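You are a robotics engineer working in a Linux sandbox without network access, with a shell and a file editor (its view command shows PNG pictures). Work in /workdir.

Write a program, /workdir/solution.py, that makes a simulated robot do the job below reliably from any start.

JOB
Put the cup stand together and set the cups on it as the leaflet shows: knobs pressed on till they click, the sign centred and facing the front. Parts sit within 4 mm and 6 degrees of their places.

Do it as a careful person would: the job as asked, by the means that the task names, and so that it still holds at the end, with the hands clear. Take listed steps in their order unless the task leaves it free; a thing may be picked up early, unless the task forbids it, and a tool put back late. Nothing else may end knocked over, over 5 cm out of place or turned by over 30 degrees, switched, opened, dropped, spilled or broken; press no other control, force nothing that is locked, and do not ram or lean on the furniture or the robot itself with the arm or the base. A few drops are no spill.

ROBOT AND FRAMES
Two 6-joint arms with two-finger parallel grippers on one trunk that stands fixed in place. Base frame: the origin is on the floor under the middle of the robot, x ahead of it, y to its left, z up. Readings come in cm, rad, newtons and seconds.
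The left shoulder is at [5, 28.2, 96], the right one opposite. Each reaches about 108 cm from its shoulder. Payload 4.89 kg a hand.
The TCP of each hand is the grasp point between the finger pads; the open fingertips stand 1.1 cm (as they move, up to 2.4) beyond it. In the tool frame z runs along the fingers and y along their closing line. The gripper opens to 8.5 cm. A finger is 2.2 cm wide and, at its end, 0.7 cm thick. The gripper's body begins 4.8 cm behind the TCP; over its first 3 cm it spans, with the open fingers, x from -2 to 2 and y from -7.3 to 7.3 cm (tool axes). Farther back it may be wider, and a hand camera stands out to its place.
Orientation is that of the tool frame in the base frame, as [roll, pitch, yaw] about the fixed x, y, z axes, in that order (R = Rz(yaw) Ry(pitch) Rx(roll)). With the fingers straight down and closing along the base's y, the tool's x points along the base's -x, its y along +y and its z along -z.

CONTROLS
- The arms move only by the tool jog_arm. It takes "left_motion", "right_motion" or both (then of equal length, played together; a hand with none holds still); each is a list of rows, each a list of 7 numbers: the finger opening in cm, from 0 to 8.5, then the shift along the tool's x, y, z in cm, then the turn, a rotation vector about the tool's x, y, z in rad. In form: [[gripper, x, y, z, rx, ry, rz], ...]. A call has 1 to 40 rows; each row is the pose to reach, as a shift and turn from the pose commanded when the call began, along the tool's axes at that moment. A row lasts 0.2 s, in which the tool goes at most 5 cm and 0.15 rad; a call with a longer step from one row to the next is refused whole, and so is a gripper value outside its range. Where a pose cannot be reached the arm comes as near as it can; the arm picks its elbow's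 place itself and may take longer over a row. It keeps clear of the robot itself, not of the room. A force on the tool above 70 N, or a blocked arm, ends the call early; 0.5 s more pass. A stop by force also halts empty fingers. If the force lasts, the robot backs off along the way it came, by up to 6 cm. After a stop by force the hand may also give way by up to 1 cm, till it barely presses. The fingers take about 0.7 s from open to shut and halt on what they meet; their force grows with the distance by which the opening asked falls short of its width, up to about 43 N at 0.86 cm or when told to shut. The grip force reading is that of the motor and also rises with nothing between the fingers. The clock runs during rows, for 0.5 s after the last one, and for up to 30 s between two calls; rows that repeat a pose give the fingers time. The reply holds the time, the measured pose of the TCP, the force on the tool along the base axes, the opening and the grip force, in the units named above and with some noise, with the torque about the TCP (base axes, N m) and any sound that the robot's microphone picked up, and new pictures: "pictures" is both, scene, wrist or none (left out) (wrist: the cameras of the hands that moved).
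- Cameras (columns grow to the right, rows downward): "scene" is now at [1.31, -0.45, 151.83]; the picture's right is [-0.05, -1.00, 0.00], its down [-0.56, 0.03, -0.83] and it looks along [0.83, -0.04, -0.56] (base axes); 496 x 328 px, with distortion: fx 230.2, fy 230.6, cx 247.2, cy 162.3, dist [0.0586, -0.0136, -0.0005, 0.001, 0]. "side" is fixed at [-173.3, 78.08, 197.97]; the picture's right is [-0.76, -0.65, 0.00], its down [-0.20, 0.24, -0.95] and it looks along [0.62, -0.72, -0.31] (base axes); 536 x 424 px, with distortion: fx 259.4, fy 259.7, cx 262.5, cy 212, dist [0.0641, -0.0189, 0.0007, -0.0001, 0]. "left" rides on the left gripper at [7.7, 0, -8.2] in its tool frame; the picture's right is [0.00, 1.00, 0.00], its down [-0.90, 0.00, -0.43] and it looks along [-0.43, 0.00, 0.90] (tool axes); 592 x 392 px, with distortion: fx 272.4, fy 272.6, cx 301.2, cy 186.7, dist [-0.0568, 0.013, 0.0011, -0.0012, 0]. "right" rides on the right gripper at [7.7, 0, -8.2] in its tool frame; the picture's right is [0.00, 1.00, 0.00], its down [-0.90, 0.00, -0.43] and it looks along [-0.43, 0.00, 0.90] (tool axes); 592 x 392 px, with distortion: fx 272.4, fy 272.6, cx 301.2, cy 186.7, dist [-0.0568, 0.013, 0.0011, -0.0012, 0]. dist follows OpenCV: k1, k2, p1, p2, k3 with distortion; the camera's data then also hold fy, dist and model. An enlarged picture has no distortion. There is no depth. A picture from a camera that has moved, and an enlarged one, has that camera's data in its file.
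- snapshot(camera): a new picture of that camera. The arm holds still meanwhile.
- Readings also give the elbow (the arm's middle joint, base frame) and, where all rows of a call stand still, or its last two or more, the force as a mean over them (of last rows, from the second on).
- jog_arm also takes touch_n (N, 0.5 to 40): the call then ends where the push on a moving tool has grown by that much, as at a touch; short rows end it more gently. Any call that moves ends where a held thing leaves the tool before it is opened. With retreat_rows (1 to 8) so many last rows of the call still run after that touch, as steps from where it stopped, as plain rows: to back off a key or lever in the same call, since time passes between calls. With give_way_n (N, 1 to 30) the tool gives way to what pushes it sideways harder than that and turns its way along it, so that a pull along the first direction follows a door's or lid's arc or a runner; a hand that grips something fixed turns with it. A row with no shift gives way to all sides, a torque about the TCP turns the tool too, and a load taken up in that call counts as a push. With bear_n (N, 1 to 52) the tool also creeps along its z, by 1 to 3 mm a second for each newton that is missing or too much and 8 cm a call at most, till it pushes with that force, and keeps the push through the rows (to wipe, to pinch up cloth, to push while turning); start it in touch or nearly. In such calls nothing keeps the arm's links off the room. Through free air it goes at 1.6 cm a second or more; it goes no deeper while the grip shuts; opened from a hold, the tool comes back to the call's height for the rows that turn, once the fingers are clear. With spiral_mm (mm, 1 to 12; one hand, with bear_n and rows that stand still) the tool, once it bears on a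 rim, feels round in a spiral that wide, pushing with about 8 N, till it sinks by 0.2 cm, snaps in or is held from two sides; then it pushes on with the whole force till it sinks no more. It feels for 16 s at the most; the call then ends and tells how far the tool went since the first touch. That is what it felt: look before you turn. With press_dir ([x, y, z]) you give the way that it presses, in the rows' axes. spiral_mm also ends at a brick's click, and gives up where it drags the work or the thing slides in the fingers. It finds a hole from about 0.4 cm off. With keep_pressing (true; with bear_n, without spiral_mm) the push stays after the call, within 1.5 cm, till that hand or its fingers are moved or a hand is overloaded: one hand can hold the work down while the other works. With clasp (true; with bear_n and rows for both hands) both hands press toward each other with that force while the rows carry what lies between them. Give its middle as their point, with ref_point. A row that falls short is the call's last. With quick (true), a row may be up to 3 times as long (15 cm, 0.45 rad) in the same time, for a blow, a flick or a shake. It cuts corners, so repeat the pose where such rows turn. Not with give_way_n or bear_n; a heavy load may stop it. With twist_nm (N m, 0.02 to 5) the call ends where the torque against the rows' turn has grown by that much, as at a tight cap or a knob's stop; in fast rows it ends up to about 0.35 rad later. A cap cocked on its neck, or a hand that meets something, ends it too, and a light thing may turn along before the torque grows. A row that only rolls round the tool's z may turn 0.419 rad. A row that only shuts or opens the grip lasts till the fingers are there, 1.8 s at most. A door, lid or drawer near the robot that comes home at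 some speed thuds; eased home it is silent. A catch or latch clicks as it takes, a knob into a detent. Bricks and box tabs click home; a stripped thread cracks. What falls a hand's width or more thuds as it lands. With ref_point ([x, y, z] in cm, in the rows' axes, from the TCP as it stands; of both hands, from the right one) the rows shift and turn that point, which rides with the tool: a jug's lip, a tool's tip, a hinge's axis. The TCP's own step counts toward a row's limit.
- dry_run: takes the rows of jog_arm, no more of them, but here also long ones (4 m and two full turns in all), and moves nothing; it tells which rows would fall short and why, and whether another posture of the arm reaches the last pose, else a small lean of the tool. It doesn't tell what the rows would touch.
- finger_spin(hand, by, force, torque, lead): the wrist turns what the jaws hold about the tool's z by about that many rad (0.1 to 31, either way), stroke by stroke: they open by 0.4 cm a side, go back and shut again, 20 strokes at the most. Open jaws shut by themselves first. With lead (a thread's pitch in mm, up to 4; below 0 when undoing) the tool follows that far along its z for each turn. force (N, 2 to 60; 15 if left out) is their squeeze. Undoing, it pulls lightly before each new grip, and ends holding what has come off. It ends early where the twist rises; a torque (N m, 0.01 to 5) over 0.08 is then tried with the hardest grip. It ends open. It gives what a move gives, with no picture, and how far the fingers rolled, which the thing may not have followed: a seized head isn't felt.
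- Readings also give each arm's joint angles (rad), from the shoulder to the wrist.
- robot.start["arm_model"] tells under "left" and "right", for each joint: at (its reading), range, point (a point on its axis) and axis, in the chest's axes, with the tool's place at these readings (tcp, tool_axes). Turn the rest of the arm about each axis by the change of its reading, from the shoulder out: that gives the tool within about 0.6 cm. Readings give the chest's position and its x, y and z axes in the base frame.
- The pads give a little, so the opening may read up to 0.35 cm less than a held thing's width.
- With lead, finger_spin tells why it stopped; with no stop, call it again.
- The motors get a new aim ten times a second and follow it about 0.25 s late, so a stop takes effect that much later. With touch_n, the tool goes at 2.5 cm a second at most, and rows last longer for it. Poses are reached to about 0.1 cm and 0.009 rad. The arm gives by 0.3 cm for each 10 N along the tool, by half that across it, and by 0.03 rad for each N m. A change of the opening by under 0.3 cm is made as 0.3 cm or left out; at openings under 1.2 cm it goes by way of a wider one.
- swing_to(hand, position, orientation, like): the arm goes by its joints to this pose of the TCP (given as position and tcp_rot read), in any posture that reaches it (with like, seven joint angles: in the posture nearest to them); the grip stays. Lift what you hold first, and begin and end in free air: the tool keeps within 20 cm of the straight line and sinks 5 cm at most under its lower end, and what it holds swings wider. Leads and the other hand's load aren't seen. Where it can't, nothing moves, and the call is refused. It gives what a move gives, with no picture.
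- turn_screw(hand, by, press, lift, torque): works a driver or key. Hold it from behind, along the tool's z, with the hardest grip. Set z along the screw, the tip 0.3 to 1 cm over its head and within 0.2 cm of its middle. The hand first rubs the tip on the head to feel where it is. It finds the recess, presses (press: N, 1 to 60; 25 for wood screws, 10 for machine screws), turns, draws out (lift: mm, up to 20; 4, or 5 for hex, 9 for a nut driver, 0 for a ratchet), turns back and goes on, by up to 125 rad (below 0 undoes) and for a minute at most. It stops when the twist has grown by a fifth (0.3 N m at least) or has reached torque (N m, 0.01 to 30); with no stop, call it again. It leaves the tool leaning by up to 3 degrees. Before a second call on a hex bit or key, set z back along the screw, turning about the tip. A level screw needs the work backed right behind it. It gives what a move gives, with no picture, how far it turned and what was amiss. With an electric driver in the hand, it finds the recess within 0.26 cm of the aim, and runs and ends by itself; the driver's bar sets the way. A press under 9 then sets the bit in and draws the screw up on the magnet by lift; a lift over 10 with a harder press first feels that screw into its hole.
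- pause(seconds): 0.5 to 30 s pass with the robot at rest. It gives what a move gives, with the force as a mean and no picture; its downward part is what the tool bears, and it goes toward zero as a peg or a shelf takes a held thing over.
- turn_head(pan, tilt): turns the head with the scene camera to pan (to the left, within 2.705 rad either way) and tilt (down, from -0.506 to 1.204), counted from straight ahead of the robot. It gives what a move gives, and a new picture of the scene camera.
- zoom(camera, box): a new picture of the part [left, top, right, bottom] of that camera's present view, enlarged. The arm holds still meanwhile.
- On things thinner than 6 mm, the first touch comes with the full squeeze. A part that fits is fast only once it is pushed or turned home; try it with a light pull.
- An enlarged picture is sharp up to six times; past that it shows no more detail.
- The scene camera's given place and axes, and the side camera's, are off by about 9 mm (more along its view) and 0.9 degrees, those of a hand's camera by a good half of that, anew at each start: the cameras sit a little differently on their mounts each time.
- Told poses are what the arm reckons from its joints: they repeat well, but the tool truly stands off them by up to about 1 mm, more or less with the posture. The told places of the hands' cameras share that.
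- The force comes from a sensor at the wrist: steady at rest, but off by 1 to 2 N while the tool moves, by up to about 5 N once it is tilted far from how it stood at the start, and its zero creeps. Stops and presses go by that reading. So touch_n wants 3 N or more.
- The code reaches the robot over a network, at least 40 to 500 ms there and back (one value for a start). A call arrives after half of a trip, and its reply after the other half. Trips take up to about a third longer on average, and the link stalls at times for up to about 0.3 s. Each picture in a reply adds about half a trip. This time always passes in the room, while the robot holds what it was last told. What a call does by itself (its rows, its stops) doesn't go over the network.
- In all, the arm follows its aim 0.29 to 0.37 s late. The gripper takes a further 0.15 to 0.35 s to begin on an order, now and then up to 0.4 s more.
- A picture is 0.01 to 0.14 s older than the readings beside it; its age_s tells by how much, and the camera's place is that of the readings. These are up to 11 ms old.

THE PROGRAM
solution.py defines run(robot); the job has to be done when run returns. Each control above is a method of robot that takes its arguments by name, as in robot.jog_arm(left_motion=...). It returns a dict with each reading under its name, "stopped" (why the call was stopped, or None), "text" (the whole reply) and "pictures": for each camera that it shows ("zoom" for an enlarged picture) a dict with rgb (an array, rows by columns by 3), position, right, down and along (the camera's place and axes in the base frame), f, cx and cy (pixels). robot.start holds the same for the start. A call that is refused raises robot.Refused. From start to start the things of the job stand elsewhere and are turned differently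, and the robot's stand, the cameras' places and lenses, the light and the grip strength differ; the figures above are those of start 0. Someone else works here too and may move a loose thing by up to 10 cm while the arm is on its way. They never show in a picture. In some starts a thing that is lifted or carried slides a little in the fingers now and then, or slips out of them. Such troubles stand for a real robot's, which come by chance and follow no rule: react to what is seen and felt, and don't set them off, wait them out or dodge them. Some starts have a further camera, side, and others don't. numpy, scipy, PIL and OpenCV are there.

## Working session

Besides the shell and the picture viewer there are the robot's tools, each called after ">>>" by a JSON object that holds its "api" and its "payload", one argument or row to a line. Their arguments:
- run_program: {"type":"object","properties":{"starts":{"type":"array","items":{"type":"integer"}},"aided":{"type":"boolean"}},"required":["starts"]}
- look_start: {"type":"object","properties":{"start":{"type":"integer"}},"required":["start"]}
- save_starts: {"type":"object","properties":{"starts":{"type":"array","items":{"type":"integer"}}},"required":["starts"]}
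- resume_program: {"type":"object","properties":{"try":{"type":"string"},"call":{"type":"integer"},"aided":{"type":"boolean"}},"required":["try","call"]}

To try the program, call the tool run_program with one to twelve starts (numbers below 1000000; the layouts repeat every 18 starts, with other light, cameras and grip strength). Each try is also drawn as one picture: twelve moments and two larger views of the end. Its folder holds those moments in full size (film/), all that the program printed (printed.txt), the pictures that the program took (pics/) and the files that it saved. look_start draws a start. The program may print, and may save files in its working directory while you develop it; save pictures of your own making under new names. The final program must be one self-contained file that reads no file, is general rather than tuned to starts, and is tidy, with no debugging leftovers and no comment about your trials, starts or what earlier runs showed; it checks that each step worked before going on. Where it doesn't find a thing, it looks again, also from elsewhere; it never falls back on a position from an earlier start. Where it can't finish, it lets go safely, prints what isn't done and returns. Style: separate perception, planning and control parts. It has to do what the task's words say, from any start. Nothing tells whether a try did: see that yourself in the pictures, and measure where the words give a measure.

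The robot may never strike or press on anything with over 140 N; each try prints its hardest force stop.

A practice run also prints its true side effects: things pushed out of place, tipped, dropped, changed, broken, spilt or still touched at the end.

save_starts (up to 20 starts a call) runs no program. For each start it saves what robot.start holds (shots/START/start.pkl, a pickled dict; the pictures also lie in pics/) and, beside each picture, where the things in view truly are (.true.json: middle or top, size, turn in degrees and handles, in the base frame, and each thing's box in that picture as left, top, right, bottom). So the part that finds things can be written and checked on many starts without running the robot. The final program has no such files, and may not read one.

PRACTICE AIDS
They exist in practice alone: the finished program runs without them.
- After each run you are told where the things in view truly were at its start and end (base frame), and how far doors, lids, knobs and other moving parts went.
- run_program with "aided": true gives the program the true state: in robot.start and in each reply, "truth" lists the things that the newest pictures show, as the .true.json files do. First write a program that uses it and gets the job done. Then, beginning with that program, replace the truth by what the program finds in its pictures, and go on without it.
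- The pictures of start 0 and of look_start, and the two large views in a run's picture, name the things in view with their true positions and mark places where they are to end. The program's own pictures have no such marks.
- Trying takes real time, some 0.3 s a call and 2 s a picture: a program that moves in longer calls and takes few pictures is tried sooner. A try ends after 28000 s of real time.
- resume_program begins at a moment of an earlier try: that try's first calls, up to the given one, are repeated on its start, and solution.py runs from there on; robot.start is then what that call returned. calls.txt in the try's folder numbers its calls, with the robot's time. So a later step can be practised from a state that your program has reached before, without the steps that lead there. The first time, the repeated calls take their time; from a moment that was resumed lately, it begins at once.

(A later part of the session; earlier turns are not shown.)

```bash
cd /workdir/dev && cat src/f1_grips.py src/f2_views.py
```

```text
# ---- Grips ----

TILTS = np.arange(-5, 6) * 0.15
FALLEN_TILTS = (0, 0.3, -0.3, 0.6, 0.8, 0.95, -0.6)
TIP_CLEARANCE = 0.25
PACKED_DEPTH = {SIDE: 1.0, POST: 2.0, SIGN: 1.2}
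HOVER = 1.3
PECK = 0.14


@dataclass
class Grip:
    """The tool's pose in a part's frame, the width between the pads there, and how awkward it is."""
    pose: np.ndarray
    width: float
    opening: float
    cost: float


def pinches(shape):
    """Where an upright part is taken: the point, the tool's yaw, the width, how far the pads go past, a cost."""
    across, along = (math.pi / 2, -math.pi / 2), (0, math.pi)
    if shape is SIDE:
        points = [((0, 4, 8.5), 0), ((0, 4, 9.1), 0.2), ((0, -1.5, 5.2), 1.5)]
        return [(point, yaw, 1.6, 1.8, cost + 3 * (yaw < 0)) for point, cost in points for yaw in across]
    if shape is SHELF:
        return [((x, 0, 0), yaw, 5.6, 0.9, 0.3 * abs(x + 2 * math.cos(yaw)) + 0.05 * x * x)
                for x in (0, -2, 2, -4.5, 4.5, -8, 8, -11, 11) for yaw in along]
    if shape is POST:
        return [((0, 0, z), yaw, 1.6, 1.8, 0.3 * (z - 16) + (yaw in along)) for z in (16.5, 17.5) for yaw in across + along]
    if shape is SIGN:
        return [((x, 0, 3.6), yaw, 0.5, 1.8, 0.25 * abs(x)) for x in range(-6, 7, 2) for yaw in along]
    if shape is KNOB:
        return [((0, 0, 0), 0, 1.8, 0.9, 0)]
    return [((0, 0, 2.9), 0, 5.0, 1.3, 0)]


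def fallen_pinches(shape):
    """Where a part that has fallen over is taken: the point in its own frame, the width there and the tool's yaw."""
    return {
        SIDE: [((0, 6, 9.0), 6.0, 0), ((0, 6, 8.2), 6.0, 0)],
        SHELF: [((x, 0, 1.2), 5.6, 0) for x in (0, -4.5, 4.5, -8, 8, -11, 11)],
        KNOB: [((0, 0, 1.75), 1.8, 0), ((0, 0, 0.25), 1.8, 0), ((0, 0, 1.0), 2.0, QUARTER)],
        POST: [((0, 0, z), 1.6, 0) for z in (10, 7, 13, 4, 15.5, 1.5, 17.5)],
        SIGN: [((x, 0, 2.75), 5.5, 0) for x in (0, -3, 3, -6, 6, -9, 9)],
        CUP: [((0, 0, 2.9), 5.0, 0), ((0, 0, 1.7), 4.6, 0)],
    }[shape]


def lying(shape):
    """The ways of lying in which the part has grips of its own."""
    return [rest for rest in FALLEN[shape] if shape is SHELF or rest[2, 2] > -0.9]


@functools.cache
def grips(shape):
    """All ways to hold the part, the best first."""
    options = [(np.eye(4), *pinch, tilt) for pinch in pinches(shape) for tilt in TILTS]
    for rest, (point, width, yaw), back, tilt in itertools.product(lying(shape), fallen_pinches(shape), (0, math.pi), FALLEN_TILTS):
        options.append((rest, apply(rest, point), yaw + back, width, 1.1, 6 + 0.2 * norm(apply(rest, point)[:2]), tilt))
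    found = []
    for rest, (x, y, z), yaw, width, past, cost, tilt in options:
        clearance = min(TIP_CLEARANCE, 0.3 * apply(rest, shape.corners)[:, 2].max())
        z = max(z, clearance + past * math.cos(tilt) + 1.1 * abs(math.sin(tilt)))
        place = inverse(rest) @ hand_pose((x, y, z), yaw, tilt) @ shift(z=past - fingertip(width))
        if gripper(width + 0.8).moved(place).gap(shape.solid) > 0.25:
            found.append(Grip(place, width, width + 1.7, cost + 4 * abs(tilt - 0.02) + 6 * tilt ** 2))
    return sorted(found, key=lambda grip: grip.cost)


def rim_grips():
    """Grips for sliding the base: one finger in a groove, the other outside."""
    return [Grip(hand_pose((x, y, 1.5 + fingertip(2.7)), yaw), 2.7, 3.5, 0.1 * abs(y))
            for x in (-12.16, 12.16) for y in (-8, -4, 0) for yaw in (math.pi / 2, -math.pi / 2)]


def spins(shape):
    """The turns about the upright axis that leave the part looking the same."""
    return np.array([upright(0, 0, 0, 2 * math.pi * k / shape.symmetry) for k in range(shape.symmetry)])


def strain(arm, poses, rise):
    """How hard it is for the arm to take these poses and to rise from them; infinite where it cannot."""
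    slack = np.minimum(arm.slack(poses), arm.slack(shift(z=rise) @ poses))
    tilt = np.arccos(np.clip(-poses[..., 2, 2], -1, 1))
    cost = 0.6 * np.maximum(5 - slack, 0) + 0.4 * np.abs(arm.roll(poses)) + 20 * np.maximum(tilt - 0.8, 0)
    return np.where((slack < SLACK) | (tilt > 1.3), np.inf, cost)


def tightness(arm, place, body, obstacles, rise):
    """How tight it is for the hand at this pose and on its way up; infinite where it would touch."""
    if arm.clearance(place, body, obstacles) < 0.12:
        return math.inf
    gap = min(arm.clearance(shift(z=z) @ place, body, obstacles) for z in (1.0, rise))
    return math.inf if gap < 0.3 else 5 * max(1.1 - gap, 0)


def blindness(place, grip, obstacles, rise):
    """The cost of the hand's camera not seeing the foot of a part that it holds so high over that place."""
    foot, eye = place[:3, 3] + rise * UP, (place @ grip.pose @ CAMERA)[:3, 3] + rise * UP
    return 3.0 * obstacles.hides(eye, (foot + unit((eye - foot) * (1, 1, 0)))[None])[0]


def best_spin(arm, place, shape, grip, obstacles, rise, budget=math.inf):
    """The easiest of the part's like poses at this place for the grip, and its cost."""
    poses = place @ spins(shape)
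    strains = strain(arm, poses @ grip.pose, rise)
    body = gripper(grip.opening) + fingers(grip.width)
    best = None, math.inf
    for k in np.argsort(strains):
        if strains[k] >= min(budget, best[1]):
            break
        cost = strains[k] + tightness(arm, poses[k] @ grip.pose, body, obstacles, rise)
        cost += blindness(poses[k], grip, obstacles, rise)
        best = (poses[k], cost) if cost < best[1] else best
    return best


def pecks(home):
    """Spots round a pose of the tool at which to feel for a hollow.  A held part is least certain along the pads."""
    closing = unit(home[:3, 1] * (1, 1, 0))
    steps = sorted((x * x + 2 * y * y, x, y) for x in range(-3, 4) for y in range(-2, 3))
    return [tuple(PECK * (x * np.cross(closing, UP) + y * closing)[:2]) for rank, x, y in steps if rank < 12]


# ---- Transfers ----


@dataclass(eq=False)
class Transfer:
    """A way to take a part and to set it down or to pass it onward, with the part's poses at both ends."""
    hand: object
    thing: Thing
    grip: Grip
    start: np.ndarray
    goal: np.ndarray
    cost: float
    onward: "Transfer" = None


def socket_depth(thing):
    """How deep the part may stand in whatever it is taken from."""
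    return PACKED_DEPTH.get(thing.shape, 1.4)


def lift_out(thing):
    return socket_depth(thing) + 1.6


def taking_cost(scene, hands, thing, place):
    """How hard it would be to take the thing from that place."""
    obstacles, best = scene.obstacles(thing), math.inf
    for grip, hand in itertools.product(grips(thing.shape), hands):
        cost = best_spin(hand.arm, place, thing.shape, grip, obstacles, lift_out(thing), best - grip.cost)[1]
        best = min(best, grip.cost + cost)
    return best


def plan_transfer(scene, hands, things, goal, depth):
    """The easiest way to bring one of the things to the goal, where it goes in so deep; or None."""
    best = None
    for thing in things:
        obstacles = scene.obstacles(thing)
        for grip, hand in itertools.product(grips(thing.shape), hands):
            budget = (best.cost if best else math.inf) - grip.cost
            end, setting = best_spin(hand.arm, goal, thing.shape, grip, obstacles, depth + HOVER, budget)
            if setting < budget:
                start, taking = best_spin(hand.arm, thing.pose, thing.shape, grip, obstacles, lift_out(thing),
                                          budget - setting)
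                if taking + setting < budget:
                    best = Transfer(hand, thing, grip, start, end, grip.cost + taking + setting)
    return best


def meeting_place(scene, giving, onward):
    """A pose in the air at which both hands can hold the part, each coming aslant from its own side; or None."""
    a, b = giving.grip.pose, onward.grip.pose
    across, down = unit(a[:3, 2] - b[:3, 2]), unit(a[:3, 2] + b[:3, 2])
    frame = pose((a[:3, 3] + b[:3, 3]) / 2, np.array([np.cross(across, down), across, down]).T)
    facing = hand_pose((0, 0, 0), math.pi * (giving.hand.arm.outward > 0)) @ inverse(frame)
    places = np.array([pose((x, y, scene.height + z), turn((0, -lean, 0))) @ facing for x, y, z, lean
                       in itertools.product((72, 78), range(-20, 21, 10), range(14, 42, 4), (0, 0.3, 0.6))])
    costs = 0.2 * places[:, 2, 3] + sum(strain(way.hand.arm, places @ way.grip.pose, 3.0) for way in (giving, onward))
    obstacles = scene.obstacles(giving.thing)
    for k in np.argsort(costs)[:np.isfinite(costs).sum()]:
        giver, taker = (way.hand.arm.solid(places[k] @ way.grip.pose, gripper(way.grip.opening)) for way in (giving, onward))
        if giver.gap(taker) > 2 and (giver + taker + giving.thing.shape.solid.moved(places[k])).gap(obstacles) > 4:
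            return places[k]


def plan_handover(scene, hands, thing, seat):
    """A transfer in which one hand passes the thing to the other, which can bring it to the seat; or None."""
    def ways(hand, place, rise):
        found = [(grip, *best_spin(hand.arm, place, thing.shape, grip, obstacles, rise)) for grip in grips(thing.shape)]
        return [Transfer(hand, thing, grip, place, place, grip.cost + cost) for grip, place, cost in found if cost < math.inf]

    obstacles, pairs = scene.obstacles(thing), []
    for giver, taker in itertools.permutations(hands):
        pairs += itertools.product(ways(giver, thing.pose, lift_out(thing)), ways(taker, scene.place_of(seat), seat.depth + HOVER))
    for giving, onward in sorted(pairs, key=lambda pair: pair[0].cost + pair[1].cost):
        a, b = giving.grip, onward.grip
        if -0.25 < a.pose[:3, 2] @ b.pose[:3, 2] < 0.6 and gripper(a.opening).moved(a.pose).gap(gripper(b.opening).moved(b.pose)) > 2:
            place = meeting_place(scene, giving, onward)
            if place is not None:
                return Transfer(giving.hand, thing, a, giving.start, place, giving.cost + onward.cost, onward)


def plan_seat(scene, hands, seat, things):
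    """The transfer that fills the seat and leaves the best parts for the other seats of its kind; or None."""
    def plan(then, thing, seat):
        transfer = plan_transfer(then, hands, [thing], scene.place_of(seat), seat.depth)
        return transfer or (plan_handover(then, hands, thing, seat) if thing.is_fallen() else None)

    if seat.shape.symmetry > 2:
        return plan_transfer(scene, hands, [thing for thing in things if not thing.is_fallen()], scene.place_of(seat), seat.depth)
    seats = [other for other in scene.empty_seats() if other.shape is seat.shape][:len(things)]
    scenes = [scene] + [scene.foreseen(scene.base.pose, other) for other in seats[1:]]
    options = [[plan(then, thing, other) for thing in things] for other, then in zip(seats, scenes)]
    orders = [order for order in itertools.permutations(range(len(things))) if options[0][order[0]]]
    if orders:
        order = min(orders, key=lambda order: sum(row[k].cost if row[k] else 30 for row, k in zip(options, order)))
        return options[0][order[0]]


def free_spots(scene, thing, near, keep_out=Solid.of(), margin=2.8):
    """Spots on the table with room for the thing and, if possible, for a margin; the handiest near a point first."""
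    area = scene.open_area(thing) & scene.bare & ~covered(keep_out)
    crowd = ~scene.bare | covered(keep_out + Solid.union(other.solid() for other in scene.others(thing)))
    room = cv2.distanceTransform((~crowd | (scene.inset(GRID) < 1)).astype(np.uint8), cv2.DIST_L2, 3) * CELL
    radius = min(np.linalg.norm(thing.shape.corners[:, :2], axis=1).max(), 4.5)
    cost = (0.3 * np.linalg.norm(GRID - near, axis=2) + 5 * np.maximum(radius + margin - room, 0)
            + np.maximum(GRID[..., 0] - 82, 0) + 2 * np.maximum(radius + margin + 2.2 - scene.inset(GRID), 0))
    cost[~area | (room < radius + 1.5) | (scene.inset(GRID) < radius + 2.0)] = np.inf
    while np.isfinite(cost.min()):
        spot = GRID[np.unravel_index(cost.argmin(), cost.shape)]
        yield np.append(spot, scene.height)
        cost[np.linalg.norm(GRID - spot, axis=2) < 3] = np.inf


def resting_poses(scene, thing, spot):
    """The poses in which the thing has room at the spot: upright where it stands so by itself, else lying."""
    rests = [resting(thing.shape)] * (thing.shape not in (POST, SIGN))
    if not rests or thing.is_fallen():
        rests += lying(thing.shape)
    others = Solid.union(other.solid() for other in scene.others(thing) if other.corners()[:, 2].max() > spot[2] + 0.3)
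    for rest in rests:
        for yaw in yaws_of(Thing(thing.shape, rest), math.pi / 6):
            there = Thing(thing.shape, upright(*spot, yaw) @ rest, thing.colour)
            if (there.solid().gap(others) > 1.0 and scene.inset(there.corners()).min() > 1.0
                    and scene.bare[covered(there.solid())].all()):
                yield there


def plan_parking(scene, hands, thing, keep_out, later):
    """A transfer that sets the thing down outside of the solid, where it is handy in the later scene; or None."""
    best, best_cost = None, math.inf
    for rank, spot in enumerate(itertools.islice(free_spots(scene, thing, thing.pose[:2, 3], keep_out), 40)):
        for there in resting_poses(scene, thing, spot):
            cost = 0.3 * rank + 10 * lean_of(there.pose)
            cost += taking_cost(later, hands, thing, there.pose) if cost < best_cost else math.inf
            transfer = cost < best_cost and plan_transfer(scene, hands, [thing], there.pose, 0)
            if transfer and cost + transfer.cost < best_cost:
                best, best_cost = transfer, cost + transfer.cost
    return best


def plan_stopover(scene, hands, thing, seat):
    """A transfer of the thing to a spot from which it can go to the seat, or at least be stood up; or None."""
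    if taking_cost(scene, hands, thing, thing.pose) == math.inf:
        return None
    near = (thing.pose[:2, 3] + scene.place_of(seat)[:2, 3]) / 2 - (12, 0)
    spots = itertools.islice(free_spots(scene, thing, near, margin=2.8 + 2 * thing.is_fallen()), 30)
    best, best_cost = None, math.inf
    for rank, spot in enumerate(itertools.chain([apply(scene.base.pose, (0, 0, 2))] * (thing.shape is SIDE), spots)):
        if best and rank > 5:
            break
        for there in resting_poses(scene, thing, spot):
            transfer = plan_transfer(scene, hands, [thing], there.pose, 0)
            if transfer and rank + transfer.cost < best_cost:
                there.pose = transfer.goal
                then = scene.with_only(*scene.others(thing), there)
                if thing.shape.symmetry > 2 and there.is_fallen():
                    onward, detour = plan_transfer(then, hands, [there], upright(*spot), 0), 15
                else:
                    onward, detour = plan_seat(then, hands, seat, [there]), 0
                if onward and rank + transfer.cost + onward.cost + detour < best_cost:
                    best, best_cost = transfer, rank + transfer.cost + onward.cost + detour
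    return best


def plan_laying(scene, hand):
    """A pose from which the hand can lower its load, as it is, onto a roomy spot; the present one if there is none."""
    thing, obstacles = hand.load, scene.obstacles(hand.load)
    foot = np.append(thing.middle()[:2], thing.corners()[:, 2].min())
    for spot in itertools.islice(free_spots(scene, thing, foot[:2], margin=6.0), 30):
        place = shift(*spot + 3 * UP - foot) @ hand.pose
        if np.isfinite(strain(hand.arm, place, -3.0)) and hand.arm.clearance(place, hand.body(), obstacles) > 2:
            return place
    return hand.pose


# ---- Where to build ----


def building_strain(scene, hands, places):
    """For each place of the base, how hard the parts that cannot be held aslant are to put on."""
    total = np.zeros(len(places))
    for shape in (SIDE, SHELF, POST, SIGN):
        seats = [seat for seat in scene.seats if seat.shape is shape and not seat.part]
        costs = np.full((len(seats), len(seats), len(places)), 60.0)
        for row, thing in zip(costs, scene.loose(seats[0]) if seats else []):
            obstacles = scene.obstacles(*scene.loose(seats[0]))
            for grip, hand in itertools.product(grips(shape), hands):
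                taking = best_spin(hand.arm, thing.pose, shape, grip, obstacles, lift_out(thing))[1]
                for k, seat in enumerate(seats if taking < math.inf else []):
                    poses = places[:, None] @ (seat.pose @ spins(shape) @ grip.pose)
                    row[k] = np.minimum(row[k], grip.cost + taking + strain(hand.arm, poses, seat.depth + HOVER).min(1))
        total += np.min([costs[range(len(seats)), order].sum(0) for order in itertools.permutations(range(len(seats)))], 0)
    return total


def swept(base, goal):
    """The room that the base passes through as it slides straight to the goal."""
    return Solid.union(BASE.solid.moved(place) for place in slide(base.pose, goal, 3.0))


def slide(start, goal, step):
    """Upright poses from one to the other, both included."""
    spin = wrap(yaw_of(goal) - yaw_of(start))
    count = max(1, math.ceil((apart(start, goal) + 20 * abs(spin)) / step))
    return [upright(*start[:3, 3] + share * (goal[:3, 3] - start[:3, 3]), yaw_of(start) + share * spin)
            for share in np.linspace(0, 1, count + 1)]


def in_the_way(scene, goal):
    """The knobs that the base would push on its way or crowd at the goal."""
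    path, end = swept(scene.base, goal), BASE.solid.moved(goal)
    return [thing for thing in scene.others(*scene.stand())
            if thing.shape is KNOB and (thing.solid().gap(path) < 0.8 or thing.solid().gap(end) < 1.2)]


def plan_site(scene, hands):
    """The place for the base at which the stand is easiest to build, counting the trouble of sliding it there."""
    here = scene.base.pose
    offsets = np.array(list(itertools.product(np.arange(-22, 1, 1.0), np.arange(-12, 13, 1.5), (-0.24, -0.12, 0, 0.12, 0.24))))
    places = np.array([upright(here[0, 3] + x, here[1, 3] + y, here[2, 3], yaw_of(here) + yaw) for x, y, yaw in offsets])
    ways = np.hypot(offsets[:, 0], offsets[:, 1]) + 15 * np.abs(offsets[:, 2])
    costs = building_strain(scene, hands, places) + 0.15 * ways + 2 * (ways > 0)
    fixed = Solid.union(thing.solid() for thing in scene.others(*scene.stand())
                        if thing.shape is not KNOB or taking_cost(scene, hands, thing, thing.pose) == math.inf)
    racks, shelves = (Solid.union(thing.solid() for thing in scene.things if thing.shape is shape) for shape in (RACK, SHELF))
    if scene.leaflet:
        fixed += LEAFLET_FOOT.solid.moved(scene.leaflet.pose)
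    least = min(1.0, scene.base.solid().gap(fixed) - 0.1)
    best, best_cost = here, math.inf
    for k in np.argsort(costs):
        if costs[k] >= best_cost:
            break
        if scene.inset(apply(places[k], BASE.corners)).min() > 1.5 and swept(scene.base, places[k]).gap(fixed) >= least:
            body = BASE.solid.moved(places[k])
            cost = (costs[k] + 2 * len(in_the_way(scene, places[k])) + 4 * max(3.0 - body.gap(racks), 0)
                    + 8 * max(3.0 - body.gap(shelves), 0) + 3 * max(2.5 - body.gap(fixed), 0))
            if cost < best_cost:
                best, best_cost = places[k], cost
    return best


def plan_slide(scene, hands, goal):
    """The easiest way to slide the base to the goal; or None."""
    obstacles, best = scene.obstacles(scene.base), None
    places = np.array(slide(scene.base.pose, goal, 3.0))
    for grip, hand in itertools.product(rim_grips(), hands):
        cost = grip.cost + strain(hand.arm, places @ grip.pose, 4.0).max()
        cost += max(tightness(hand.arm, place @ grip.pose, gripper(grip.opening), obstacles, 4.0) for place in places)
        if cost < (best.cost if best else math.inf):
            best = Transfer(hand, scene.base, grip, scene.base.pose, goal, cost)
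    return best


# ---- Where to look from ----

SAFE_HEIGHT = 114.0
CHECK_VIEWS = ((0, 28, 0.2), (-1.2, 30, 0.2), (1.0, 30, 0.3))
BASE_VIEWS = ((0, 36, 0.15), (-1.3, 38, 0.1), (1.2, 40, 0.1), (-0.6, 42, 0.6))


def rest_pose(arm):
    return hand_pose((50, 42 * arm.outward, SAFE_HEIGHT), 0, 0.25)


def survey_poses(arm):
    return [hand_pose((58, 42 * arm.outward - 5, SAFE_HEIGHT), 0, 0.25),
            hand_pose((62, 14 * arm.outward - 5, SAFE_HEIGHT), 0, 0.2)]


def search_views(arm, centre):
    """Further views of the table on this arm's side: the point, yaw, distance and tilt of each."""
    spots = (((-12, 8), 0.9), ((8, 25), -0.9), ((-12, 35), 0), ((10, 5), -1.2))
    return [(centre + (x, y * arm.outward, 0), yaw, 40, 0.1) for (x, y), yaw in spots]


def view_pose(arm, point, yaw, distance, tilt, floor):
    """A pose from which the camera looks at the point, leaning as far as reach needs and staying above the floor."""
    for lean in np.arange(0, 0.9, 0.1):
        away = unit(np.append(point[:2] - arm.shoulder[:2], 0))
        rotation = turn(np.cross(away, UP) * lean) @ hand_pose((0, 0, 0), yaw * arm.outward, tilt)[:3, :3]
        sight = rotation @ CAMERA[:3, :3] @ unit((0, -0.2, 1))
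        place = pose(point - distance * sight - rotation @ CAMERA[:3, 3], rotation)
        place[:3, 3] += sight / sight[2] * max(floor - gripper(WIDE).moved(place).corners()[:, 2].min(), 0)
        if arm.slack(place) > 2:
            break
    return arm.drawn_in(place)
```

```bash
cd /workdir/dev && cat src/b_parts.py src/c_picture.py src/d1_fit.py
```

```text
# ---- The kit.  In every part's frame, y points to the back of the stand. ----

STEPS = ((-6.0, 3.0), (0.0, 6.5), (6.0, 10.0))
PEG_RADIUS, PEG_HEIGHT = 0.4, 2.2
SLOT_DEPTH = 2.25


def make_base():
    size = ((-13.5, 13.5), (-11.75, 11.75), (0, 2))
    edges = [box_edges(*size, bevel=0.01)]
    for x in (-10, 10):
        edges.append(hollow_edges((x - 0.82, x + 0.82), (-10.52, 7.52), 2))
        edges.append(hollow_edges((x - 0.82, x + 0.82), (8.88, 10.52), 2, step=0.5))
    return Shape("base", Solid.of(size), np.vstack(edges))


def make_side():
    outline = [(-9, 0), (9, 0)] + [(y + end, top) for y, top in STEPS[::-1] for end in (3, -3)]
    treads = [edge((-0.7, y + end, top), (0.7, y + end, top), UP, UP, (0, end, 0), step=0.3)
              for y, top in STEPS for end in (-2.98, 2.98)]
    edges = np.vstack([prism_edges(outline, 0, -0.8, 0.8, bevel=0.02), *treads])
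    body = Solid.of(*[((-0.8, 0.8), (y - 3, 9), (0, top)) for y, top in STEPS])
    pegs = Solid.of(*[((-0.4, 0.4), (y - 0.4, y + 0.4), (top, top + PEG_HEIGHT)) for y, top in STEPS])
    profile = [(PEG_RADIUS, 0), (PEG_RADIUS, PEG_HEIGHT - 0.3), (0.22, PEG_HEIGHT)]
    lathes = [((0, y, top), profile, -1, 1.0, 14) for y, top in STEPS]
    return Shape("side", body + pegs, edges, lathes, body.grown(-0.06) + pegs.grown(-0.14))


def make_shelf():
    size = ((-13, 13), (-2.8, 2.8), (0, 1.2))
    edges = [box_edges(*size, tone=-1, bevel=0.02)]
    for sign in (-1, 1):
        edges.append(ring_edges((10 * sign, 0, 1.2), 0.43, tone=1, count=10))
        edges.append(ring_edges((4 * sign, 0, 1.2), 1.625, weight=0.6))
    return Shape("shelf", Solid.of(size), np.vstack(edges), symmetry=2)


def make_knob():
    profile = [(0.89, 0), (0.89, 1.6), (0.86, 1.75), (0.77, 1.88), (0.65, 1.97), (0.5, 2.0)]
    return Shape("knob", Solid.round(0.9, 0, 2), lathes=[((0, 0, 0), profile, 1)],
                 screen=Solid.round(0.7, 0.05, 1.8), symmetry=24)


def make_post():
    outline = [(-0.8, 0), (0.8, 0), (0.8, 19), (0.28, 19), (0.28, 19 - SLOT_DEPTH),
               (-0.28, 19 - SLOT_DEPTH), (-0.28, 19), (-0.8, 19)]
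    across = (-0.8, 0.8)
    solid = Solid.of((across, across, (0, 19 - SLOT_DEPTH)), (across, (-0.8, -0.28), (0, 19)),
                     (across, (0.28, 0.8), (0, 19)))
    return Shape("post", solid, stress_ends(prism_edges(outline, 0, *across, bevel=0.03, step=0.7), 2), symmetry=2)


def make_sign():
    section, front = ((-0.25, 0.25), (0, 5.5)), (0, -1, 0)
    border = [edge((x + 0.05 * side, -0.25, 0.5), (x + 0.05 * side, -0.25, 5), front, front, (side, 0, 0), 1, step=0.5)
              for x in (-12.06, 12.06) for side in (-1, 1)]
    edges = np.vstack([stress_ends(box_edges((-12.45, 12.45), *section, bevel=0.01), 0), *border])
    return Shape("sign", Solid.of(((-12.5, 12.5), *section)), edges)


def make_cup():
    profile = [(1.48, 0), (1.48, 0.35), (2.2, 1.3), (2.5, 3.0), (2.48, 3.1), (2.38, 3.2)]
    near_lip = ring_edges((0, 0, 3.17), 2.21, wall=1, cap=0, count=30)
    return Shape("cup", Solid.round(2.5, 0, 3.2), near_lip, [((0, 0, 0), profile, 0, 1.0, 48)],
                 Solid.round(1.75, 1.0, 2.6), symmetry=24)


def make_block(name, size):
    return Shape(name, Solid.of(size), box_edges(*size))


BASE, SIDE, SHELF, KNOB, POST, SIGN, CUP = (
    make_base(), make_side(), make_shelf(), make_knob(), make_post(), make_sign(), make_cup())
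RACK = make_block("rack", ((-5.2, 5.2), (-16, 10), (0, 2.5)))
HOLDER = make_block("sign holder", ((-13.5, 13.5), (-1.8, 1.8), (0, 1.8)))
LEAFLET_FOOT = make_block("leaflet", ((-21.5, 21.5), (-2, 2), (0, 0.4)))
LEAFLET = Shape("leaflet", Solid.of(((-21, 21), (0, 4), (0, 30))).moved(pose((0, -2, 0), turn((-0.4, 0, 0)))))

# What comes packed in the rack and in the holder, and where.
PACKED = {
    RACK: [(SIDE, shift(x, 0, 1.5)) for x in (-2.8, 2.8)] + [(POST, shift(x, -13, 0.5)) for x in (-2.8, 2.8)],
    HOLDER: [(SIGN, shift(0, 0, 0.6))],
}


def resting(shape, roll=0.0, pitch=0.0, spin=0.0):
    """The pose in which the part, turned so, lies on a level surface with its middle over the origin."""
    place = pose(rotation=turn((roll, pitch, 0)) @ turn((0, 0, spin)))
    corners = apply(place, shape.corners)
    return shift(*-(corners.min(0) + corners.max(0))[:2] / 2, -corners[:, 2].min()) @ place


# The ways in which a part may come to lie besides upright.
FALLEN = {
    SIDE: [resting(SIDE, pitch=QUARTER), resting(SIDE, pitch=-QUARTER)],
    SHELF: [resting(SHELF, pitch=math.pi)],
    KNOB: [resting(KNOB, pitch=QUARTER), resting(KNOB, pitch=math.pi)],
    POST: [resting(POST, pitch=QUARTER), resting(POST, pitch=QUARTER, spin=QUARTER)],
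    SIGN: [resting(SIGN, roll=-QUARTER), resting(SIGN, roll=QUARTER)],
    CUP: [shift(z=-0.45) @ resting(CUP, pitch=1.4), resting(CUP, pitch=math.pi)],
}


@dataclass(eq=False)
class Seat:
    """Where the leaflet puts a part, in the frame of the base, and how deep it goes in.

    A part that leans by more than the seat allows has caught on its rim.
    """
    shape: Shape
    pose: np.ndarray
    depth: float
    colour: str = ""
    lean: float = 0.06
    part: Thing = None

    @property
    def name(self):
        return f"{self.colour} {self.shape.name}".strip()


def leaflet_steps():
    """The steps of the leaflet, each a list of seats."""
    shelves = [shift(0, y - 1.5, 1.2 + top) for y, top in STEPS]
    steps = [
        [Seat(SIDE, shift(x, -1.5, 1.2), 0.8, lean=0.023) for x in (-10, 10)],
        [Seat(SHELF, shelf, PEG_HEIGHT) for shelf in shelves],
        [Seat(KNOB, shelf @ shift(x, 0, 1.2), 1.0) for shelf in shelves[::-1] for x in (-10, 10)],
        [Seat(POST, shift(x, 9.7, 0.4), 1.6) for x in (-10, 10)],
        [Seat(SIGN, shift(0, 9.7, 19.4 - SLOT_DEPTH), SLOT_DEPTH)],
    ]
    for colour, shelf in zip(("red", "white", "green"), shelves[::-1]):
        steps.append([Seat(CUP, shelf @ shift(x, 0, 0.8), 0.4, colour) for x in (-4, 4)])
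    return steps


# ---- The robot ----

SHOULDERS = {"left": np.array([6.0, 42.0, 96.0]), "right": np.array([6.0, -42.0, 96.0])}
UPPER_ARM, FOREARM, WRIST_OFFSET, WRIST_LINK, HAND_LENGTH = 42.5, 39.2, 13.4, 10.0, 24.2
ROLL_LIMIT, SIDEWAYS_LIMIT = 2.95, 0.87
WIDE = 8.5
FINGERS_DOWN = np.diag([-1.0, 1.0, -1.0])
CAMERA = pose((7.68, 0, -8.13), np.array([[0, -0.9032, -0.4293], [1, 0, 0], [0, -0.4293, 0.9032]]))


def fingertip(opening):
    """How far the fingers reach beyond the TCP."""
    return math.sqrt(5.7 ** 2 - (opening / 2 - 0.63) ** 2) - 3.3


def fingers(opening):
    half, tip = opening / 2, fingertip(opening)
    knuckle = max(half + 3.3, 5.2)
    spans = [((-2, 2), (-3.8, 3.8), (-8, -4.8))]
    for sign in (-1, 1):
        spans += [((-1.1, 1.1), (sign * half, sign * (half + 0.75)), (tip - 0.7, tip)),
                  ((-1.1, 1.1), (sign * half, sign * (half + 1.3)), (tip - 4, tip - 0.7)),
                  ((-1.4, 1.4), (sign * half, sign * (1.1 * half + 2.9)), (tip - 5.8, tip - 3.9)),
                  ((-2, 2), (sign * min(half, 3), sign * knuckle), (tip - 8, tip - 5.8)),
                  ((-2, 2), (sign * min(half, 3), sign * 7), (-8.5, tip - 8))]
    return Solid.of(*spans)


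def pad_edges(opening):
    """The edges of the finger pads that the hand's own camera sees."""
    half, tip = opening / 2, fingertip(opening)
    x, y, z = np.eye(3)
    rows = np.vstack([
        edge((1.08, half + 0.17, tip - 3.5), (1.08, half + 0.17, tip - 0.4), x, x, -y, -1, step=0.4),
        edge((1.08, half + 0.72, tip - 3.5), (1.08, half + 0.72, tip - 0.4), x, x, y, step=0.4),
        edge((1.08, half + 0.15, tip - 0.28), (1.08, half + 0.75, tip - 0.28), x, x, z, step=0.15),
        edge((1.08, half + 0.15, tip - 3.71), (1.08, half + 0.75, tip - 3.71), x, x, -z, -1, step=0.15),
        edge((-1.05, half, tip - 3.4), (-1.05, half, tip - 0.7), x, x, -x, 1, step=0.4)])
    return np.vstack([rows, moved_edges(rows, np.diag([1, -1, 1, 1]))])


HAND_BODY = Solid.of(((-3.8, 3.8), (-3.8, 3.8), (-24, -8)), ((-5.6, -3.3), (-2, 2), (-12.5, -8.2)),
                     ((6.5, 10.1), (-1.9, 1.9), (-11.4, -7.6)), ((3.7, 7), (-0.6, 0.6), (-13, -10)))


def gripper(opening):
    return fingers(opening) + HAND_BODY


def hand_pose(position, yaw=0.0, tilt=0.0):
    """Fingers down, then swung by the tilt away from the camera's side, then turned by the yaw."""
    return pose(position, turn((0, 0, yaw)) @ FINGERS_DOWN @ turn((0, -tilt, 0)))


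# =============================================================================
# PERCEPTION
# =============================================================================


class Picture:
    """A picture, with the hand whose camera took it and the fingers that hide a part of it."""

    def __init__(self, data, hand):
        self.data, self.hand = data, hand
        self.screen = fingers(hand.opening).grown(0.3).moved(hand.pose)
        self.pads = moved_edges(pad_edges(hand.opening), hand.pose)
        self.rgb = np.asarray(data["rgb"], np.float32)
        self.size = np.array(self.rgb.shape[1::-1])
        self.told = rigid(pose(data["position"], np.array([data["right"], data["down"], data["along"]]).T))
        self.smooth = cv2.GaussianBlur(self.rgb, (0, 0), 0.7) * (100 / max(self.rgb.mean(), 40))

    @property
    def pose(self):
        return self.told @ self.hand.mount

    def pixels(self, points, camera=None):
        return project(self.data, self.pose if camera is None else camera, points)

    def shows(self, points):
        pixels = self.pixels(points)
        inside = (pixels > 1).all(1) & (pixels < self.size - 2).all(1)
        return inside & ~self.screen.hides(self.pose[:3, 3], points)

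    def mask(self, solid):
        """The pixels that a solid in front of the camera covers."""
        mask = np.zeros(self.rgb.shape[:2], np.uint8)
        for corners in solid.corners().reshape(-1, 8, 3):
            if ((corners - self.pose[:3, 3]) @ self.pose[:3, 2]).min() > 0:
                cv2.fillConvexPoly(mask, cv2.convexHull(np.round(self.pixels(corners)).astype(np.int32)), 1)
        return mask > 0


def project(lens, camera, points):
    local = (points - camera[:3, 3]) @ camera[:3, :3]
    x, y = np.clip(local[:, :2] / np.maximum(local[:, 2:], 0.01), -2, 2).T
    if "dist" in lens:
        k1, k2, p1, p2, _ = lens["dist"]
        r2 = x * x + y * y
        gain = 1 + k1 * r2 + k2 * r2 * r2
        x, y = x * gain + 2 * p1 * x * y + p2 * (r2 + 2 * x * x), y * gain + p1 * (r2 + 2 * y * y) + 2 * p2 * x * y
    return np.stack([lens["f"] * x + lens["cx"], lens.get("fy", lens["f"]) * y + lens["cy"]], 1)


def zoom_box(lens, camera, points, margin=14):
    """The part of the view that holds the points, or None if that is about all of it."""
    size = np.array(lens["rgb"].shape[1::-1])
    pixels = np.clip(project(lens, camera, points), 0, size)
    low, high = pixels.min(0) - margin, pixels.max(0) + margin
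    share = max(*(high - low) / size, 0.2)
    if share > 0.85:
        return None
    corner = np.clip((low + high - share * size) / 2, 0, size - share * size)
    return [int(v) for v in (*corner, *(corner + share * size))]


# ---- Measuring: a part's edges are laid over the edges in the pictures ----

ON_TABLE = (2, 2, 0, 0, 0, 0.3)
FREE = (1, 1, 1, 0.2, 0.2, 0.2)
FAINTEST_EDGE = 2.0


@dataclass
class Fit:
    """How the things and the camera had to move, and how many edge samples there were to see.

    The support is the share of them that was found; the weakest is that share among those across the worst direction.
    """
    motion: np.ndarray
    mount: np.ndarray
    seen: float = 0.0
    support: float = 0.0
    weakest: float = 0.0

    @property
    def good(self):
        return self.support > 0.55 and self.weakest > 0.3 and self.seen >= 6

    @property
    def merit(self):
        return 0.8 * self.support + 0.2 * self.weakest


class Profiles:
    """The edges that a picture has near each edge sample, along a line across it."""

    def __init__(self, picture, camera, rows, slack):
        self.on_hand = rows is picture.pads
        pixels = picture.pixels(rows[:, MID], camera)
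        scale = picture.data["f"] / np.linalg.norm(rows[:, MID] - camera[:3, 3], axis=1)
        along = picture.pixels(rows[:, MID] + rows[:, EXTENT], camera) - pixels
        keep = (pixels > 4).all(1) & (pixels < picture.size - 5).all(1) & (np.linalg.norm(along, axis=1) > 0.3)
        self.picture, self.rows, self.pixels, self.scale = picture, rows[keep], pixels[keep], scale[keep]
        if not keep.any():
            return
        along = along[keep]
        self.normals = unit(along[:, ::-1] * (1, -1))
        outward = picture.pixels(self.rows[:, MID] + 0.05 * self.rows[:, OUTWARD], camera) - self.pixels
        self.normals *= np.where((self.normals * outward).sum(1) < 0, -1, 1)[:, None]
        reach = math.ceil(np.clip(slack * np.median(self.scale), 4, 60))
        offsets = np.arange(-reach - 1.5, reach + 1.6, 0.5)
        grid = (self.pixels[:, None, None] + offsets[:, None, None] * self.normals[:, None, None]
                + np.linspace(-1, 1, 7)[:, None] * along[:, None, None]).astype(np.float32)
        colours = cv2.remap(picture.smooth, grid.reshape(len(grid), -1, 2), None, cv2.INTER_CUBIC,
                            borderMode=cv2.BORDER_REPLICATE).reshape(len(grid), len(offsets), 7, 3).mean(2)
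        change = (colours[:, 4:] - colours[:, :-4]) / 2
        strength = np.linalg.norm(change, axis=2) * (self.rows[:, TONE, None] * change.sum(2) >= 0)
        before, here, after = strength[:, :-2], strength[:, 1:-1], strength[:, 2:]
        self.strength = here * ((here > before) & (here >= after) & (here > FAINTEST_EDGE))
        self.offsets = offsets[3:-3] + 0.25 * (before - after) / np.minimum(before - 2 * here + after, -1e-6)

    def nearest(self, expected, width):
        """For each sample, the offset of the strongest edge near the expected one, and the trust in it."""
        score = np.sqrt(self.strength) * np.exp(-0.5 * ((self.offsets - expected[:, None]) / width[:, None]) ** 2)
        pick = np.arange(len(score)), score.argmax(1)
        return self.offsets[pick], np.minimum(self.strength[pick] / 6, 1) * (score[pick] > 0.05)


def fit(things, pictures, spread, slack, others=(), pivot=None, mount_spread=(0,) * 6, pads=False):
    """Moves the things as one body until their edges lie on those in the pictures.

    The spread tells how far they may be off along and about the pivot's axes, the slack how far to search.
    With a mount spread, the place of the camera on the hand is fitted as well; the hand's own pads help in that.
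    """
    pivot = shift(*things[0].middle()) if pivot is None else rigid(pivot)
    spread = np.array([*spread, *mount_spread], float)
    free = np.nonzero(spread)[0]
    values = np.zeros(12)

    def motion(values):
        return about(pivot, twist(values))

    def across(profiles, values, since):
        points = profiles.rows[:, MID]
        points = points if profiles.on_hand else apply(motion(values) @ inverse(motion(since)), points)
        pixels = profiles.picture.pixels(points, profiles.picture.pose @ twist(values[6:]))
        return ((pixels - profiles.pixels) * profiles.normals).sum(1)

    for reach in (slack, slack / 2, slack / 4, 0.1, 0.1):
        moved = [thing.moved(motion(values)) for thing in things]
        views = []
        for picture in pictures:
            camera = picture.pose @ twist(values[6:])
            rows = visible_edges(moved, others, picture, camera[:3, 3])
            views += [Profiles(picture, camera, rows, 1.3 * reach)] if len(rows) else []
            views += [Profiles(picture, camera, picture.pads, 1.3 * reach)] if pads else []
        views = [view for view in views if len(view.rows)]
        if not views:
            return Fit(np.eye(4), np.eye(4))
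        slopes = [np.array([across(view, values + 1e-4 * np.eye(12)[k], values) / 1e-4 for k in free])
                  .reshape(len(free), len(view.rows)).T for view in views]
        weight = np.concatenate([view.rows[:, WEIGHT] for view in views])
        scale = np.concatenate([view.scale for view in views])
        slope, step = np.vstack(slopes), np.zeros(len(free))
        for share in (0.7, 0.55, 0.45, 0.35, 0.3):
            found, trust = np.hstack([view.nearest(rows @ step, np.maximum(share * reach * view.scale, 1.5))
                                      for view, rows in zip(views, slopes)])
            width = np.maximum(share * reach * scale * 0.7, 0.6)
            pull = weight * trust / (width ** 2 + (found - slope @ step) ** 2) / 4
            step = np.linalg.solve(slope.T @ (slope * pull[:, None]) + np.diag(spread[free] ** -2.0),
                                   slope.T @ (pull * found) - values[free] / spread[free] ** 2)
        values[free] += step
    close = np.abs(found - slope @ step) < np.maximum(0.06 * scale, 1.2)
    backed = weight * close * np.minimum(1.5 * trust, 1)
    support = backed.sum() / weight.sum()
    gain = slope[:, free < 3] / scale[:, None]
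    doubt = 1.5 * np.eye(gain.shape[1])
    shares = np.linalg.solve(gain.T @ (gain * weight[:, None]) + doubt, gain.T @ (gain * backed[:, None]) + support * doubt)
    return Fit(motion(values), twist(values[6:]), weight.sum(), support, np.linalg.eigvals(shares).real.min())


def visible_edges(things, others, picture, eye):
    """The edge samples of the things that neither another thing nor a finger hides."""
    visible = []
    for thing in things:
        rows = thing.shape.outline(thing.pose, eye)
        screens = [picture.screen] + [t.shape.screen.moved(t.pose) for t in things if t is not thing]
        screens += [t.solid().grown(0.05) for t in others]
        visible.append(rows[~Solid.union(screens).hides(eye, rows[:, MID])])
    return np.vstack(visible)
```

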